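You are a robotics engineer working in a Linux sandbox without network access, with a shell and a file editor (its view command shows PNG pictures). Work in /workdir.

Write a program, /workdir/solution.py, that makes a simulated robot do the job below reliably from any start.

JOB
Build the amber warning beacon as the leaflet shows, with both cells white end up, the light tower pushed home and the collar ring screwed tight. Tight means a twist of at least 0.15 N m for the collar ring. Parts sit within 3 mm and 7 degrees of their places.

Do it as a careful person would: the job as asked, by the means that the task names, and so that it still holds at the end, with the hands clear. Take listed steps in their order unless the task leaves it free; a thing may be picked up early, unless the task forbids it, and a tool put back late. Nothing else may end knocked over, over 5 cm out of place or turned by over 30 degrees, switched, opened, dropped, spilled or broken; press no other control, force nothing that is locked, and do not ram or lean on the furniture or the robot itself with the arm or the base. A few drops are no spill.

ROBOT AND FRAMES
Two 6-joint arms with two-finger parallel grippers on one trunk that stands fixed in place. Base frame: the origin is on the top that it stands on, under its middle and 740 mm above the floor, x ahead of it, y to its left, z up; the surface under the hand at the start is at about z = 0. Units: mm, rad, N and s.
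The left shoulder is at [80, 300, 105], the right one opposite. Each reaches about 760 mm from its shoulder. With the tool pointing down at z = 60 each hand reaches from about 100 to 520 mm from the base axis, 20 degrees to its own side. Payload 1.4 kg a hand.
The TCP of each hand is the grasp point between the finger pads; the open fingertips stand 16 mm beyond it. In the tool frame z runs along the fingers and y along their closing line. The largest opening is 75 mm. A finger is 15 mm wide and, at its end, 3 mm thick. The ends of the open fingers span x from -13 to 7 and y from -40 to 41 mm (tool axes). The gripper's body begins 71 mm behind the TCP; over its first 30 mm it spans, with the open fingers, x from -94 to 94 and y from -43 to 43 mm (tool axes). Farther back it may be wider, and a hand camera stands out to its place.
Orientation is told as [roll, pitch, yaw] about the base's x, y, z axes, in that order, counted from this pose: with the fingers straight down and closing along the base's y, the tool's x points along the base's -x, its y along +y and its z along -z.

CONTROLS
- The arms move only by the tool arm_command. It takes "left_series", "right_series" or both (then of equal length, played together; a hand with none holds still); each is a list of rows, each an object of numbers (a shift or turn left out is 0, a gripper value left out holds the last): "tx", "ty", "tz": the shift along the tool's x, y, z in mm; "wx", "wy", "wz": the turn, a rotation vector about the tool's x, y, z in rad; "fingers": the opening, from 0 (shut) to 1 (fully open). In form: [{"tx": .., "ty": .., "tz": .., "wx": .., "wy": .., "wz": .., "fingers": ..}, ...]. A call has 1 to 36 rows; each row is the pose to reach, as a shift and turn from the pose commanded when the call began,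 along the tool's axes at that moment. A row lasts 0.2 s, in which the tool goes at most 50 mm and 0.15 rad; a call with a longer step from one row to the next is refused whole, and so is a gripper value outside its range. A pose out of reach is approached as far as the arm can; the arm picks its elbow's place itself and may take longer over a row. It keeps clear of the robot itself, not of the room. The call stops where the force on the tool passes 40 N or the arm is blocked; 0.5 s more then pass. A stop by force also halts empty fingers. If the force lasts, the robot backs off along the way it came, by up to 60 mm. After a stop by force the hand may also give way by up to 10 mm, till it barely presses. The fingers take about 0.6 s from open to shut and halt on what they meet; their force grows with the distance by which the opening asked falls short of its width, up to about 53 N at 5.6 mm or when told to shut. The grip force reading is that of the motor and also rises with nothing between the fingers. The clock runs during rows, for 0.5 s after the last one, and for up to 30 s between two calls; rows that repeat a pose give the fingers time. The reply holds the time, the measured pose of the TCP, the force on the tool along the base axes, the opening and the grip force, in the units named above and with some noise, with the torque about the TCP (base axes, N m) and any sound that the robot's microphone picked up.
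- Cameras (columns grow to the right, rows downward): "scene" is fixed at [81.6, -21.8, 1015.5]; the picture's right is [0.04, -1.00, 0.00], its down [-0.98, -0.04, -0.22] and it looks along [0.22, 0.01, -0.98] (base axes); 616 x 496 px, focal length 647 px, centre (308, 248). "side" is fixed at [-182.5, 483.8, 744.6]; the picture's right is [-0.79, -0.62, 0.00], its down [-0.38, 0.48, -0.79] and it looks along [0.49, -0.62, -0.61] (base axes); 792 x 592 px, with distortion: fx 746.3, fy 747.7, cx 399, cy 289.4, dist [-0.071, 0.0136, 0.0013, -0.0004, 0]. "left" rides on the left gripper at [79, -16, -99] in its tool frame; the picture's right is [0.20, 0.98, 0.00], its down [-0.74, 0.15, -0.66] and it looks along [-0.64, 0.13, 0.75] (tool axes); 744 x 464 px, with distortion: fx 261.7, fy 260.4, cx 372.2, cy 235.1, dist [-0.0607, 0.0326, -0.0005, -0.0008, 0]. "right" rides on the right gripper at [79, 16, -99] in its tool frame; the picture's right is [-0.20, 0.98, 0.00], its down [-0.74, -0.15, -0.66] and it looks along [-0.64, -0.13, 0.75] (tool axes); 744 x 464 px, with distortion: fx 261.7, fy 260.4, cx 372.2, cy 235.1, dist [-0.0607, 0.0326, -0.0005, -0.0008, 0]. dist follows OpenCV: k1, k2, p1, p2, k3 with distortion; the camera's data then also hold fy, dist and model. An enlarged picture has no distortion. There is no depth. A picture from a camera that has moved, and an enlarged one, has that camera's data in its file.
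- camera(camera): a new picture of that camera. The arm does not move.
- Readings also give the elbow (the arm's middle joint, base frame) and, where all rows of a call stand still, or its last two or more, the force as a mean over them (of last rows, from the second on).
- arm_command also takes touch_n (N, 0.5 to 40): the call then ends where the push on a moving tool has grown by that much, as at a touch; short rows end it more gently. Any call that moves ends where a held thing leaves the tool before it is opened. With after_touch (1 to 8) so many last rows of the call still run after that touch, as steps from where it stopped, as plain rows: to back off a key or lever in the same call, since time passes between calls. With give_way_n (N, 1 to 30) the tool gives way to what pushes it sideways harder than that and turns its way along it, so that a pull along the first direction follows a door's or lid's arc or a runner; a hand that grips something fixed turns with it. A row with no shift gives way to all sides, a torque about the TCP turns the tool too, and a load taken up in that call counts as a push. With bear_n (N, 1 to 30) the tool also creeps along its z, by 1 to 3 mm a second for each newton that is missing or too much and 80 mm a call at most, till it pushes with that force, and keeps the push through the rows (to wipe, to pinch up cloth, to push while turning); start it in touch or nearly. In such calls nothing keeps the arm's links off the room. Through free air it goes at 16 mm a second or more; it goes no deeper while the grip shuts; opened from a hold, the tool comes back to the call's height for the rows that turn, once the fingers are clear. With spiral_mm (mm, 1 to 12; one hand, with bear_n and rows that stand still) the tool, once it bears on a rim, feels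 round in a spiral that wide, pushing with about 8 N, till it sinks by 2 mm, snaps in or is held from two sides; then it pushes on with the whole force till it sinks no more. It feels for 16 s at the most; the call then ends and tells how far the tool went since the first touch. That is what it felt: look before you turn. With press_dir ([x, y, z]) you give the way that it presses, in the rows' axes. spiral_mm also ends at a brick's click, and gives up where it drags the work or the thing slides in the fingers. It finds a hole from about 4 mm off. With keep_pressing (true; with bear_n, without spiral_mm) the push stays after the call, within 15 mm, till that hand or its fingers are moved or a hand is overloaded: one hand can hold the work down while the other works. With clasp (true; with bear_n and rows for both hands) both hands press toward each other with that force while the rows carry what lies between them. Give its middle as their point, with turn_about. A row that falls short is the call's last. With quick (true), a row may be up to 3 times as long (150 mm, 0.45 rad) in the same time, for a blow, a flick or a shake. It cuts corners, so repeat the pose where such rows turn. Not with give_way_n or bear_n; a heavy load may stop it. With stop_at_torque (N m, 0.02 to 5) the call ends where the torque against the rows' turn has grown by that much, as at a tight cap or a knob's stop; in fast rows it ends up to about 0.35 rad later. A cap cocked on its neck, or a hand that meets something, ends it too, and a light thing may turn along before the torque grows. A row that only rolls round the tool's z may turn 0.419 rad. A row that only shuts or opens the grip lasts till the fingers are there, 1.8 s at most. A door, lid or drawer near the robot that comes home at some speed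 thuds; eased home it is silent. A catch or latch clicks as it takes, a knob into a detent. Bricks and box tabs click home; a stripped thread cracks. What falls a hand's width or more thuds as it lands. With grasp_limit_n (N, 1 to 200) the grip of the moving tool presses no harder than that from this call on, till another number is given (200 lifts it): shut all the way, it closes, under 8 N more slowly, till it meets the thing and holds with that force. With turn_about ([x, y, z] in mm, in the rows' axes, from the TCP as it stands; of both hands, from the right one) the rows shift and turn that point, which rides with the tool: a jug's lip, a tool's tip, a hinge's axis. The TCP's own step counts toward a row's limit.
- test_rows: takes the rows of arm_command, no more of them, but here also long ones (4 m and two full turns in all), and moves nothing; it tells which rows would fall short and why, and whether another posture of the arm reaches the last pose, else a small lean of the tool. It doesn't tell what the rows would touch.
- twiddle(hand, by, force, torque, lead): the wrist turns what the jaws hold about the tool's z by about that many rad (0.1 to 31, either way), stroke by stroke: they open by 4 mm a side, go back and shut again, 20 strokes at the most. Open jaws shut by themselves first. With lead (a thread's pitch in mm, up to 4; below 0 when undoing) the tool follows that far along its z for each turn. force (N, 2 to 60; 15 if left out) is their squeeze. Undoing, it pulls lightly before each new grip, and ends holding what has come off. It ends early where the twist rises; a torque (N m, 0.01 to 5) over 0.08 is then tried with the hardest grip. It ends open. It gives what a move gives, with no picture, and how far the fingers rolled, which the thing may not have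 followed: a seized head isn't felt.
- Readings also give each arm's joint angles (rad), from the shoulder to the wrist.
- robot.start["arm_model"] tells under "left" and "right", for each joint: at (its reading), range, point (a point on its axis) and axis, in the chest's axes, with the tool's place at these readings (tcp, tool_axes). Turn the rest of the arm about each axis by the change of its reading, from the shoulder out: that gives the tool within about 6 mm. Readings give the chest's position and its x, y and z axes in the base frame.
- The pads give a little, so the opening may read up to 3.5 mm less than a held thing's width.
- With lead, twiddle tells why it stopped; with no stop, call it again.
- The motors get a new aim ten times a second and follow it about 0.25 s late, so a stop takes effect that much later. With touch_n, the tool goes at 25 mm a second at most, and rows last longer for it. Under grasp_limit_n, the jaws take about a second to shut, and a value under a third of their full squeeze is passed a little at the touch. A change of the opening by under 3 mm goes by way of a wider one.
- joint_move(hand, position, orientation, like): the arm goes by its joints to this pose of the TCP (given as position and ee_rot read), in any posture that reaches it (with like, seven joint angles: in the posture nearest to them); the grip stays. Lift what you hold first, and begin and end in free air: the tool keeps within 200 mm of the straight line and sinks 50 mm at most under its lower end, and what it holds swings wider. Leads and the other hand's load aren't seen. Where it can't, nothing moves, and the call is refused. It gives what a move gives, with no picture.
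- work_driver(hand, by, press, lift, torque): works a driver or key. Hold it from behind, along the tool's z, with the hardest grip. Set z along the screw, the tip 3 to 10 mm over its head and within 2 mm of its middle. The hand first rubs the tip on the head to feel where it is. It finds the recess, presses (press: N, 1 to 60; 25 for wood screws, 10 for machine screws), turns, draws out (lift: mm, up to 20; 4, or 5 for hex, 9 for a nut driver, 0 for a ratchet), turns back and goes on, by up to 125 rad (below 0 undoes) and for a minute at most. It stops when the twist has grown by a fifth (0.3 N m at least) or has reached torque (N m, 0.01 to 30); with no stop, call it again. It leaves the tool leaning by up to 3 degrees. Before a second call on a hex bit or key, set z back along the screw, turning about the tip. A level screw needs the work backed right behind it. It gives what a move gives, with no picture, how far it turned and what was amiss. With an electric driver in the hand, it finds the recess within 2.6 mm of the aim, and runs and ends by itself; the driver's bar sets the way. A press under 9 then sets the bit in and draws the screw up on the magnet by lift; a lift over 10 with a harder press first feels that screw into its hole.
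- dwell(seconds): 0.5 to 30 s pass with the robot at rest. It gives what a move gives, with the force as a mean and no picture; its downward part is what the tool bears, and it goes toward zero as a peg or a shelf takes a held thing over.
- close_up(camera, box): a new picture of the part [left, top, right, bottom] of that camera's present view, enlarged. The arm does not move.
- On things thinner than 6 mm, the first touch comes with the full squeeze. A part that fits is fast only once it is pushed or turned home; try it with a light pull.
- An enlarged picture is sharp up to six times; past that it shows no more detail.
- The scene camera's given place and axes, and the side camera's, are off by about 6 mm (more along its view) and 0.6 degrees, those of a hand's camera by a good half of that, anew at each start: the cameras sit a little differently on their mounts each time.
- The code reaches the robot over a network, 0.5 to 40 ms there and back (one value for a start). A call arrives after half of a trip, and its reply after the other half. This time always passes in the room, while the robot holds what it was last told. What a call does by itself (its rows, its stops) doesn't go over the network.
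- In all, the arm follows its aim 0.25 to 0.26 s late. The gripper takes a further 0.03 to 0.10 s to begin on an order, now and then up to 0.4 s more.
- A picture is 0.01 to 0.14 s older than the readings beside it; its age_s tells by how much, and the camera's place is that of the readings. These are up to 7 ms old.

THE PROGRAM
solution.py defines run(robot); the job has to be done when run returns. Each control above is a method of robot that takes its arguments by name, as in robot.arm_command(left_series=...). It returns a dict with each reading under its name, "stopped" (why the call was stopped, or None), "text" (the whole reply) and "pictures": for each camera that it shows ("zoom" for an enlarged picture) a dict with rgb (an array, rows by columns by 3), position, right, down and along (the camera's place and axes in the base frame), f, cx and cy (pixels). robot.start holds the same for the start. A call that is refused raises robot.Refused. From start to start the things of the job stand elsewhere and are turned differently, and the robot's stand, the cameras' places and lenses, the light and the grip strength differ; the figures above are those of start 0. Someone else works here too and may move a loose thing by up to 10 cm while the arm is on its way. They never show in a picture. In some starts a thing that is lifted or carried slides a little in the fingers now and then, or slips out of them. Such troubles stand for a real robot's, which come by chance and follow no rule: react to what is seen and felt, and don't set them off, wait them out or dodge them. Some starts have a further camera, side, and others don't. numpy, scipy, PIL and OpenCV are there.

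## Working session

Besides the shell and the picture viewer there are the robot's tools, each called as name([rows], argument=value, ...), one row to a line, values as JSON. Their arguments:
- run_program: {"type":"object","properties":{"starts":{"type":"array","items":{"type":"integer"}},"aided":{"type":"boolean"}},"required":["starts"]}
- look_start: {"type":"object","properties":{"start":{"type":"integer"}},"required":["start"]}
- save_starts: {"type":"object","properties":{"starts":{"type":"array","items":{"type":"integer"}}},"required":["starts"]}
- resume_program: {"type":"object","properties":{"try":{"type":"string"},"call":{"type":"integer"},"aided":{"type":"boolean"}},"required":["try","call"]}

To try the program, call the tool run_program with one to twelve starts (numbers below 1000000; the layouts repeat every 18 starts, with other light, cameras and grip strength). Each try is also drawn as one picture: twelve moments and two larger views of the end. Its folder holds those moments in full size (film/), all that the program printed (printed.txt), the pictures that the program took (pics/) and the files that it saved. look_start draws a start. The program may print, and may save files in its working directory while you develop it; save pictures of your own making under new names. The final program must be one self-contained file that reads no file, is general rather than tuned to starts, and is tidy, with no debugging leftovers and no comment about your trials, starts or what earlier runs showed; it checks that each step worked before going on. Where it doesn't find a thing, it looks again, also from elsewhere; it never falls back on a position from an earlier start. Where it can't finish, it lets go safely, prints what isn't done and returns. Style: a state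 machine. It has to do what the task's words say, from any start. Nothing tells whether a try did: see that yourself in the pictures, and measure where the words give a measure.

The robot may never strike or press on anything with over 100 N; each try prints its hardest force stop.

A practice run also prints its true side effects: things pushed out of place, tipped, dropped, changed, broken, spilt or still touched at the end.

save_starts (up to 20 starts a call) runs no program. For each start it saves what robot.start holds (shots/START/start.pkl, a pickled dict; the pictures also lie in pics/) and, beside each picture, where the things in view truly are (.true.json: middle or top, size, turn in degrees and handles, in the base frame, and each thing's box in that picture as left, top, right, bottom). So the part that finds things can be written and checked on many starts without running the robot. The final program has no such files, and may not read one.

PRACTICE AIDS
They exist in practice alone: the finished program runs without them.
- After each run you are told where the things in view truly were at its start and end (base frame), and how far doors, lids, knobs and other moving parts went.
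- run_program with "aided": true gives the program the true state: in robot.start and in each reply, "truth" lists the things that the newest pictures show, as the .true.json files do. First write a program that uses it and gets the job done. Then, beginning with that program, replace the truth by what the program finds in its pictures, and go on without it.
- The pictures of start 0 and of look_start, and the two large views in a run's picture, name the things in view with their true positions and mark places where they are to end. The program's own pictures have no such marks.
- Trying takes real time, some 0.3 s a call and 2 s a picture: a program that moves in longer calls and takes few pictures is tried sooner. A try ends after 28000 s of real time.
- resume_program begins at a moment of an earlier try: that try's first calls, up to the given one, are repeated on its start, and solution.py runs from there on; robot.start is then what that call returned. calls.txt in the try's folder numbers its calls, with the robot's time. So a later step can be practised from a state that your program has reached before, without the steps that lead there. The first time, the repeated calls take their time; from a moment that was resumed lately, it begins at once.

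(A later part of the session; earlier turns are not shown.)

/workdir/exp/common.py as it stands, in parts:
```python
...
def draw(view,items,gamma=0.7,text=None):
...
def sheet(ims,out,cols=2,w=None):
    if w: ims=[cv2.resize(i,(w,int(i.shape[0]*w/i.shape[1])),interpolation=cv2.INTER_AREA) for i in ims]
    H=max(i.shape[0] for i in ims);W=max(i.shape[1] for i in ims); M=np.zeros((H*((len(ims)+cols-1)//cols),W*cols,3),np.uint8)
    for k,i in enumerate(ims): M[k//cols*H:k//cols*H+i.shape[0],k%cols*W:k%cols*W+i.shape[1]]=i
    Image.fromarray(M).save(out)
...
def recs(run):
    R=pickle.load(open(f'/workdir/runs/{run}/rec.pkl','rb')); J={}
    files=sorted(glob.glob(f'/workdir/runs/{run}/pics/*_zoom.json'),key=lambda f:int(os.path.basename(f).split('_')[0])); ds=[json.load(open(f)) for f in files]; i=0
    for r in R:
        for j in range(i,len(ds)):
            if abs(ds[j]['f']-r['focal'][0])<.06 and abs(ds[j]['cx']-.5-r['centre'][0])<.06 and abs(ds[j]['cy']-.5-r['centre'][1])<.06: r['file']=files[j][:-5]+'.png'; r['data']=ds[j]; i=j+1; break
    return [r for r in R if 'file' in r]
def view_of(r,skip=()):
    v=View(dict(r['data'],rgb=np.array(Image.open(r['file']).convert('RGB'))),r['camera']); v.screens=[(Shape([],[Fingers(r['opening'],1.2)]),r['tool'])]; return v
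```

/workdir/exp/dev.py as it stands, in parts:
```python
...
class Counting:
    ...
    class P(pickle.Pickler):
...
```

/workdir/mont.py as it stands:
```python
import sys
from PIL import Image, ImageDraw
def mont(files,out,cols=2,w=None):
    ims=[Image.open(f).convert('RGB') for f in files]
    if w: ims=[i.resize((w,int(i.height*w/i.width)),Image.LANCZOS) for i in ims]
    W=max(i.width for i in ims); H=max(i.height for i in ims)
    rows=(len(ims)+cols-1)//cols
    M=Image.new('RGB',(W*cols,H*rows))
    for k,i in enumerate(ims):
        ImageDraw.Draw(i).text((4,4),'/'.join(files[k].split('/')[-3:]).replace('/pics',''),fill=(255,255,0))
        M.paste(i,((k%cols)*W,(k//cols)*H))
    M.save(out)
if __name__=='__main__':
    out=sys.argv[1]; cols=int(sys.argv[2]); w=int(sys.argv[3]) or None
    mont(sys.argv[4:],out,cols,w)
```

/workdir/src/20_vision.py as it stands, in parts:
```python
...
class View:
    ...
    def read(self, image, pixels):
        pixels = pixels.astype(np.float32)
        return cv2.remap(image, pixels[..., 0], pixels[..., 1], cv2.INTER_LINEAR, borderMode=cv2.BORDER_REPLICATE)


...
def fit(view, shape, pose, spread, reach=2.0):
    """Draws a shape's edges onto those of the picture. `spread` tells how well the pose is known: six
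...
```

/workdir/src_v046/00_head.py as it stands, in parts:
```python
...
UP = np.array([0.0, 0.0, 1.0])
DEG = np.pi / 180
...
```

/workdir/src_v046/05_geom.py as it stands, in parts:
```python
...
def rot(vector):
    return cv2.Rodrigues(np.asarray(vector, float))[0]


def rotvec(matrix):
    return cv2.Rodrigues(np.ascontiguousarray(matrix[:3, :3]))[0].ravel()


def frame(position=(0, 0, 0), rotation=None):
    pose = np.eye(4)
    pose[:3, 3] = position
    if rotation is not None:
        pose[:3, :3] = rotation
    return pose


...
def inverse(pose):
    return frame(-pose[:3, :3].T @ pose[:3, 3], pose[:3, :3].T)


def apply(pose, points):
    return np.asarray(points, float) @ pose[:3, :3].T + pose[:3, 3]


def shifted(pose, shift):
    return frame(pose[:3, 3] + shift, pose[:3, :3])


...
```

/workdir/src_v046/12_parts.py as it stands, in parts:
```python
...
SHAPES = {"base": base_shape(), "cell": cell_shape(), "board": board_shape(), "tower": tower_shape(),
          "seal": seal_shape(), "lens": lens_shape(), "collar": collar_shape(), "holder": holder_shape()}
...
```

View /workdir/pics/m1.png

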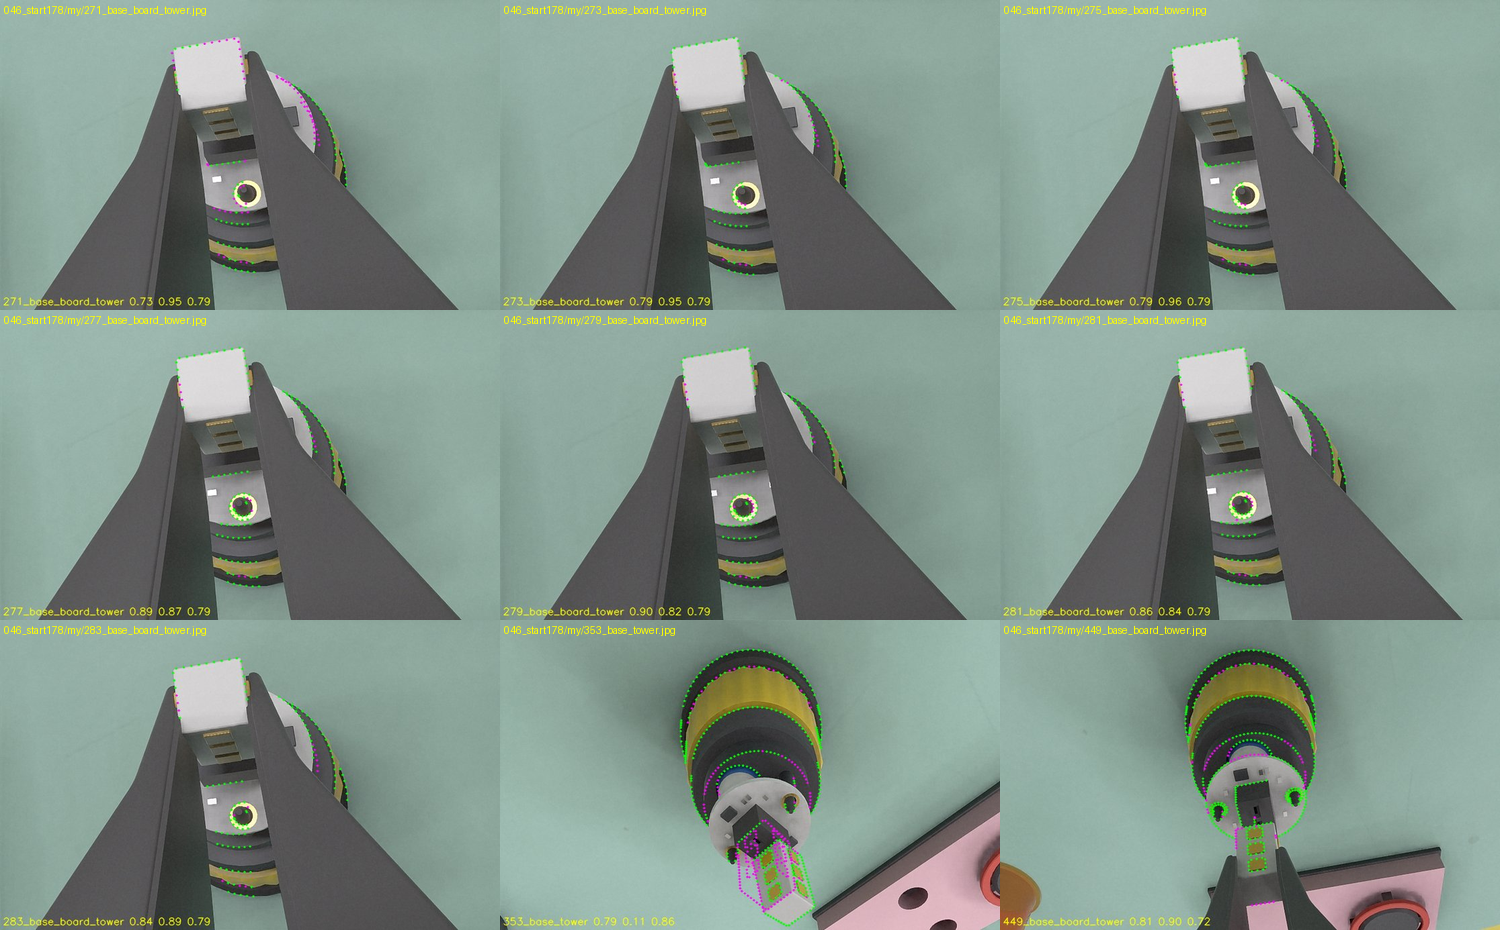

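```bash
cd /workdir && s(){ awk -F'[][ ]' -v a=$2 -v b=$3 '$2>=a && $2<=b' runs/046_start$1/log.txt | cut -c1-${4:-150}; echo ....; }; s 178 250 273 | grep -v 'look base\|look board'; python mont.py pics/m1.png 3 500 runs/046_start178/my/2[56]*tower.jpg; grep -h 'direct =>' runs/04[236]_start*/log.txt | grep -c "'skew" ; for d in runs/04[236]_start*; do grep -A2 'DIRECT tower' $d/log.txt | grep 'direct =>' | tail -1 | sed 's/.*float64//' | cut -c1-40; done | sort -k3 | tr '\n' ';'
```

```text
[250 362s]    arm r 2  F [-1.1, 0.7, 1.1] T [0.0, 0.01, -0.01] w 24.2 0.1  
[251 363s]    arm r 1 {'grasp_limit_n': 200} F [-0.6, 1.2, 0.3] T [-0.04, -0.02, -0.03] w 24.2 0.1  
[252 364s]    arm r 2  F [-0.5, 0.0, -0.9] T [0.01, -0.06, 0.01] w 24.2 0.1  
[253 364s] look tower q 1.00 n 91 moved [-1.38  0.86  1.11] [ 0.1  0.1 -0.3] sd [3.9 3.8 1.7] -> [ 368.6 -284.1    7.8] yaw -96.1 tilt 89.9
[253 364s] STATE 253 fetch
[253 364s] == FETCH tower
[253 364s] DIRECT tower
[253 364s] direct => (np.float64(0.51), ('right', [0, -35], 'skew 0', 3, False)) cpu 0.4
[253 364s] PICK right tower 
[254 368s]    arm r 13  F [-0.9, -0.2, 0.0] T [-0.01, 0.01, -0.04] w 29.1 0.0  
[255 368s] look tower q 0.89 n 70 moved [ 2.58  1.03 -0.01] [ 0.  -0.1  0.3] sd [2.  1.6 1.6] -> [ 371.7 -283.4    6.7] yaw -95.6 tilt 90.1
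[256 369s]    arm r 1  F [1.9, 0.0, 0.0] T [-0.01, 0.02, 0.03] w 29.1 0.0  
[257 370s]    arm r 2  F [-0.5, -0.1, 0.4] T [0.02, 0.02, -0.02] w 29.1 0.1  
[258 370s] look tower q 0.80 n 63 moved [ 1.05 -0.24 -0.74] [ 0.  -0.3  0.1] sd [1.7 1.5 1.5] -> [ 370.4 -284.1    6. ] yaw -95.7 tilt 90.2
[259 372s]    arm r 2  F [0.8, -1.3, 1.1] T [0.04, 0.04, -0.01] w 29.1 0.2  
[260 372s]    arm r 1  F [1.2, 0.0, 0.4] T [-0.01, 0.04, -0.01] w 29.1 0.0  
[261 372s] look tower q 0.70 n 55 moved [-0.76  0.3  -0.04] [-0.   0.1 -0.1] sd [1.6 1.5 1.5] -> [ 368.6 -283.7    6.7] yaw -95.8 tilt 89.8
[262 374s]    arm r 2  F [0.4, -0.3, 0.5] T [0.02, -0.01, -0.03] w 17.1 0.1  
[263 375s]    arm r 1 {'grasp_limit_n': 30} F [-0.2, 0.6, 0.6] T [-0.02, 0.0, 0.01] w 12.1 27.4  
[264 376s]    arm r 4  F [0.1, 0.7, -1.0] T [0.01, -0.02, -0.03] w 12.1 28.0  
[265 376s] look tower q 0.61 n 34 moved [ 4.13 -0.3  -0.88] [ 0.1 -1.5  1.2] sd [2.5 0.6 2.5] -> [ 371.8 -284.9   28. ] yaw -94.8 tilt 91.0
[265 376s] look tower q 0.61 n 34 moved [ 0.07  0.01 -0.01] [ 0.1 -0.   0.1] sd [4. 4. 4.] -> [ 371.9 -284.9   27.9] yaw -94.8 tilt 91.0
[265 376s] STATE 265 fit
[265 376s] == FIT tower
[265 376s] INSERT right tower 3
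[266 385s]    arm r 34  F [-1.0, 0.6, 0.0] T [-0.01, 0.02, 0.0] w 12.1 27.6  
[266 385s] ALIGN right tower 22 1.5
[267 385s] look tower q 0.79 n 19 moved [ 5.55 -1.83 -0.93] [ -0.4 -11.9   0.8] sd [2.4 0.8 2.5] -> [ 258.8 -110.   100. ] yaw 78.3 tilt 11.5
[267 385s]   off tower away -0.58 side -2.63 h 23.84 [ 0.2 -0.6 -0.3]
[268 386s]    arm r 1  F [-0.1, -0.7, 1.0] T [-0.01, 0.01, -0.06] w 12.1 27.2  
[269 386s] look tower q 0.79 n 19 moved [ 4.98  0.08 -0.89] [ -0.2 -11.5   0.8] sd [2.4 0.8 2.5] -> [ 259.4 -108.3   98.6] yaw 78.6 tilt 11.8
[269 386s]   off tower away -0.51 side -0.37 h 22.88 [-0.1 -0.3  0.3]
[270 388s]    arm r 3  F [0.0, -0.4, 1.2] T [0.03, -0.03, 0.01] w 12.1 27.7  
[270 388s] ALIGN right tower 12.5 0.45
[271 388s] look tower q 0.79 n 19 moved [ 4.99  0.2  -0.89] [ -0.2 -11.5   0.8] sd [2.4 0.8 2.5] -> [ 260.7 -107.2   88.1] yaw 78.5 tilt 11.6
[271 388s]   off tower away 0.78 side 1.23 h 12.39 [-0.3 -0.1  0.2]
[272 390s]    arm r 1  F [-0.2, -0.3, -0.3] T [0.01, -0.02, 0.03] w 12.1 27.6  
[273 390s] look tower q 0.79 n 19 moved [ 5.14 -0.07 -0.78] [ -0.2 -11.6   0.9] sd [2.4 0.8 2.5] -> [ 260.4 -106.9   88.3] yaw 78.5 tilt 11.7
[273 390s]   off tower away 0.70 side 1.01 h 12.56 [-0.1 -0.1  0.1]
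....
237
(10.46), ('right', [0, -18], 'skew 0', 3;(1.72), ('right', [0, -18], 'skew 0', 3,;(1.81), ('right', [0, -18], 'skew 0', 3,;(2.12), ('right', [0, -18], 'skew 0', 3,;(1.31), ('right', [0, -24], 'skew 0', 3,;(1.82), ('right', [0, -24], 'skew 0', 3,;(2.76), ('right', [0, -24], 'skew 13', 3;(0.98), ('right', [0, -30], 'skew 0', 3,;(0.99), ('right', [0, -30], 'skew 0', 3,;(1.08), ('right', [0, -30], 'skew 0', 3,;(2.29), ('right', [0, -30], 'skew 13', 3;(0.51), ('right', [0, -35], 'skew 0', 3,;(0.71), ('right', [0, -35], 'skew 0', 3,;(0.74), ('right', [0, -35], 'skew 0', 3,;(0.77), ('right', [0, -35], 'skew 0', 3,;(0.77), ('right', [0, -35], 'skew 0', 3,;(0.78), ('right', [0, -35], 'skew 0', 3,;(0.78), ('right', [0, -35], 'skew 0', 3,;(0.91), ('right', [0, -35], 'skew 0', 3,;(0.97), ('right', [0, -35], 'skew 0', 3,;(1.01), ('right', [0, -35], 'skew 0', 3,;(1.06), ('right', [0, -35], 'skew 0', 3,;(1.07), ('right', [0, -35], 'skew 0', 3,;(1.09), ('right', [0, -35], 'skew 0', 3,;(1.23), ('right', [0, -35], 'skew 0', 3,;(1.77), ('right', [0, -35], 'skew 0', 3,;(1.78), ('right', [0, -35], 'skew 0', 3,;(2.69), ('right', [0, -35], 'skew 13', 3;(0.73), ('right', [0, 0], 'skew 0', 3, F;[309 468s] direct => (inf, None) cpu 0.3;
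```

View /workdir/pics/m1.png

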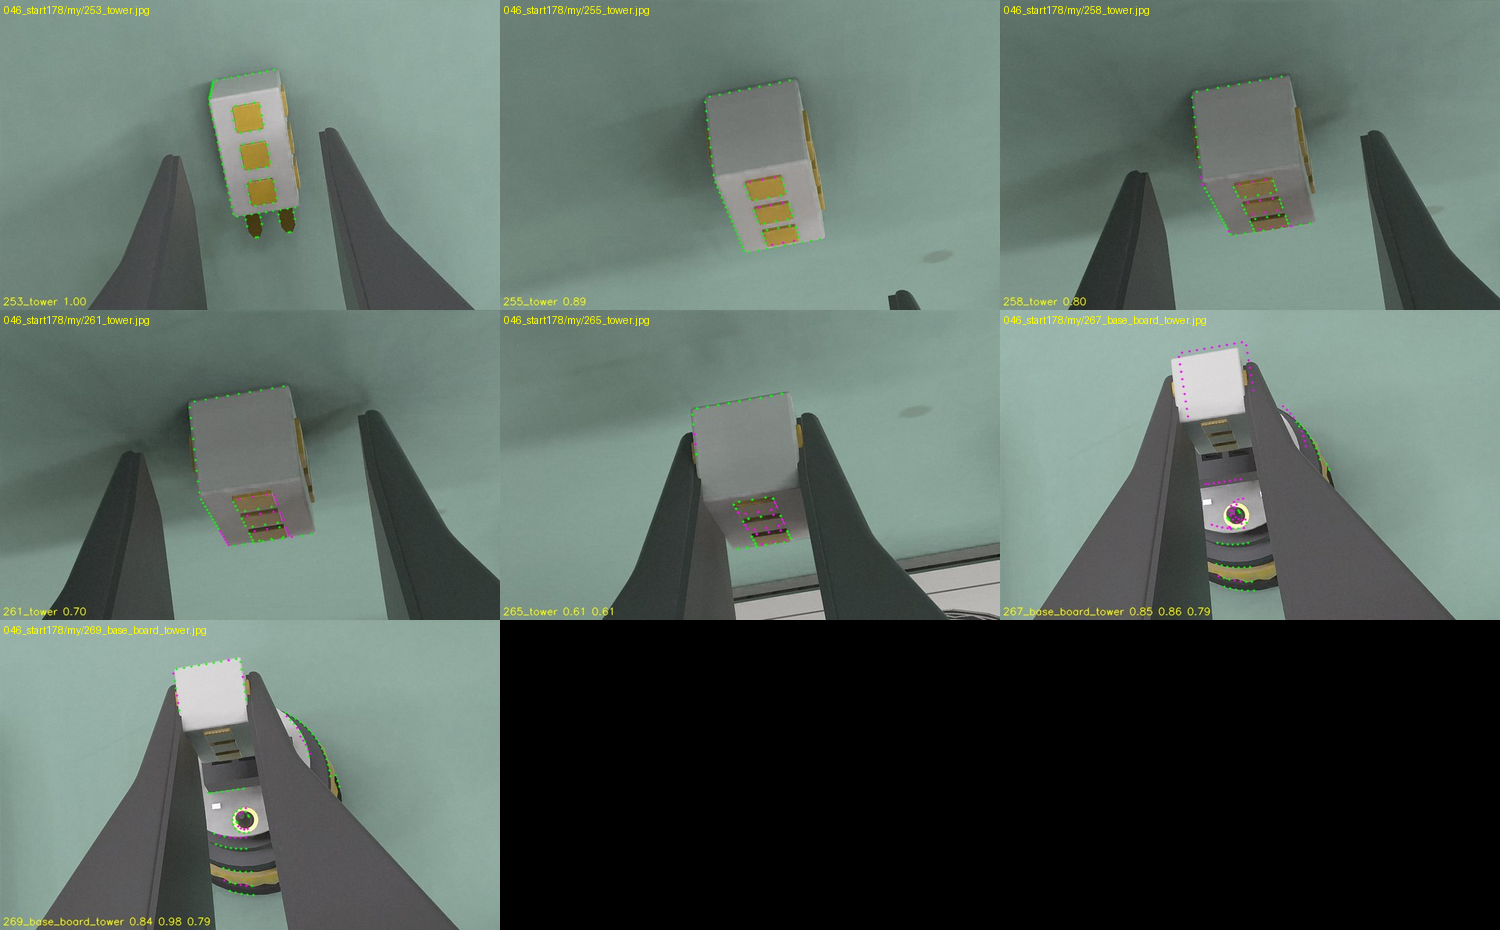

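```bash
cd /workdir && cat > exp/a31.py <<'E'
exec(open('/workdir/exp/common.py').read())
R=recs('046_start178'); ims=[]
r0=next(r for r in R if r['name'].startswith('265')); nominal=inverse(r0['tool'])@r0['fits'][0]['expected']
for name in ('265','267','283'):
    r=next(r for r in R if r['name'].startswith(name)); v=view_of(r); P=r['tool']@nominal; S=SHAPES['tower']; res=[]
    for dz in (-6,-4,-2,0,2,4,6):
        for rot_ in (-8,0,8):
            ax=r['tool'][:3,1]*rot_*DEG; top=apply(P,UP*23.6); G=shifted(frame(top,rot(ax))@frame(-top)@P,P[:3,2]*dz)
            f=fit(v,S,fit(v,S,G,turned:=np.diag(np.r_[[3.]*3,[.12]*3]**2),1.5).pose,turned,1.0)
            e=inverse(P)@f.pose; res.append((f.count,f.quality,e[:3,3].round(1),(rotvec(e)/DEG).round(1),f))
    res.sort(key=lambda x:-x[0]); print(name,[x[:4] for x in res[:4]],sep='\n')
    ims+=[draw(v,[(S,P)],text=name+' nominal')[20:330,200:520],draw(v,[(S,res[0][4].pose)],text='best')[20:330,200:520]]
sheet([cv2.resize(i,None,fx=1.5,fy=1.5) for i in ims[::2]+ims[1::2]],'pics/m1.png',3)
E
python exp/a31.py | sed 's/np.float64//g; s/array//g'
```

```text
265
[(38, (0.6666666666666666), ([-0.3, -0.7, -3.6]), ([ 1.4,  1.5, -0.6])), (34, (0.6071428571428571), ([-0.1, -0.9, -4.2]), ([ 1.5,  1.3, -0.3])), (34, (0.6071428571428571), ([-0.1, -0.8, -4.1]), ([ 1.5,  1.3, -0.4])), (30, (0.44776119402985076), ([ 0.2, -1.6,  1. ]), ([-6.5, -1.1,  0.6]))]
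267
[(39, (0.6842105263157895), ([-0.3, -0.6, -3. ]), ([ 1.2,  1.8, -0.4])), (39, (0.6842105263157895), ([-0.4, -0.6, -2.9]), ([ 1.2,  1.8, -0.4])), (38, (0.6666666666666666), ([-0.4, -0.6, -2.8]), ([ 1.2,  1.8, -0.4])), (29, (0.5178571428571429), ([ 0.7, -3.1, -4.5]), ([-3.8, -0.4,  0.4]))]
283
[(43, (0.7413793103448276), ([-0.1, -0.7, -3.2]), ([ 1.2,  1.2, -0. ])), (42, (0.7241379310344828), ([-0.1, -0.6, -3. ]), ([ 1.1,  1.2, -0.1])), (42, (0.7241379310344828), ([-0.1, -0.6, -2.9]), ([ 1.1,  1.1, -0.1])), (39, (0.6724137931034483), ([-0.1, -0.3, -2. ]), ([ 0.8,  0.7, -0. ]))]
```

View /workdir/pics/m1.png

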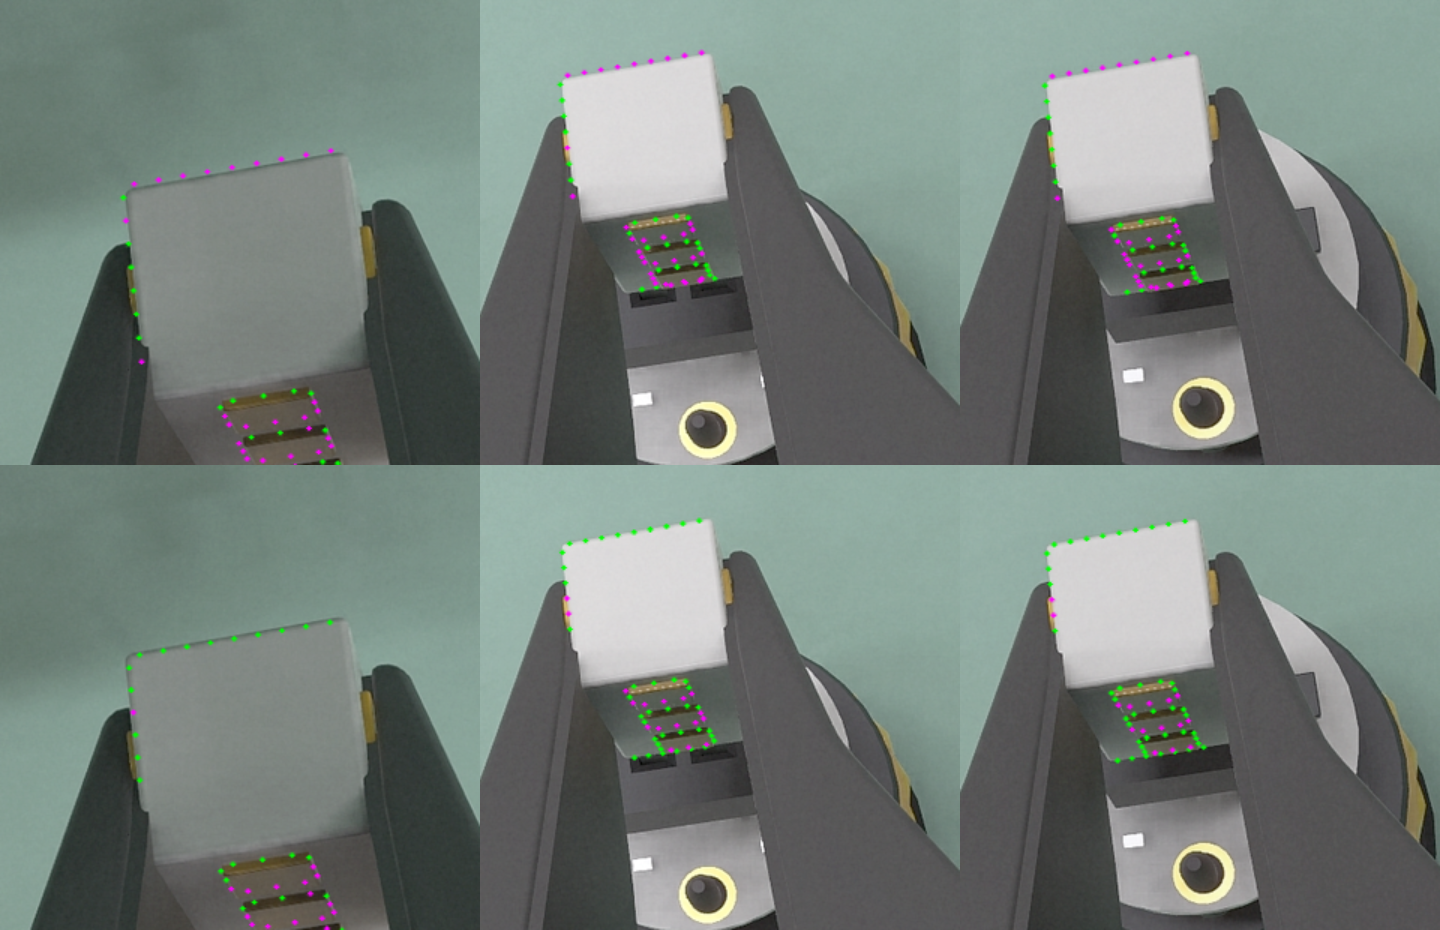

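```bash
cd /workdir && ls && wc -l src/*.py
```

```text
__pycache__
build.sh
exp
kin.py
lg.sh
mont.py
pics
runs
sh.sh
shots
show_truth.py
sm.sh
solution.py
src
src_v033
src_v035
src_v036
src_v040
src_v042
src_v046
start0
    29 src/00_head.py
    73 src/05_geom.py
   166 src/10_shapes.py
    98 src/12_parts.py
   178 src/20_vision.py
   328 src/30_arm.py
    83 src/35_calib.py
   205 src/40_world.py
   240 src/45_survey.py
   296 src/50_plan.py
   489 src/60_skills.py
   256 src/70_job.py
  2441 total
```

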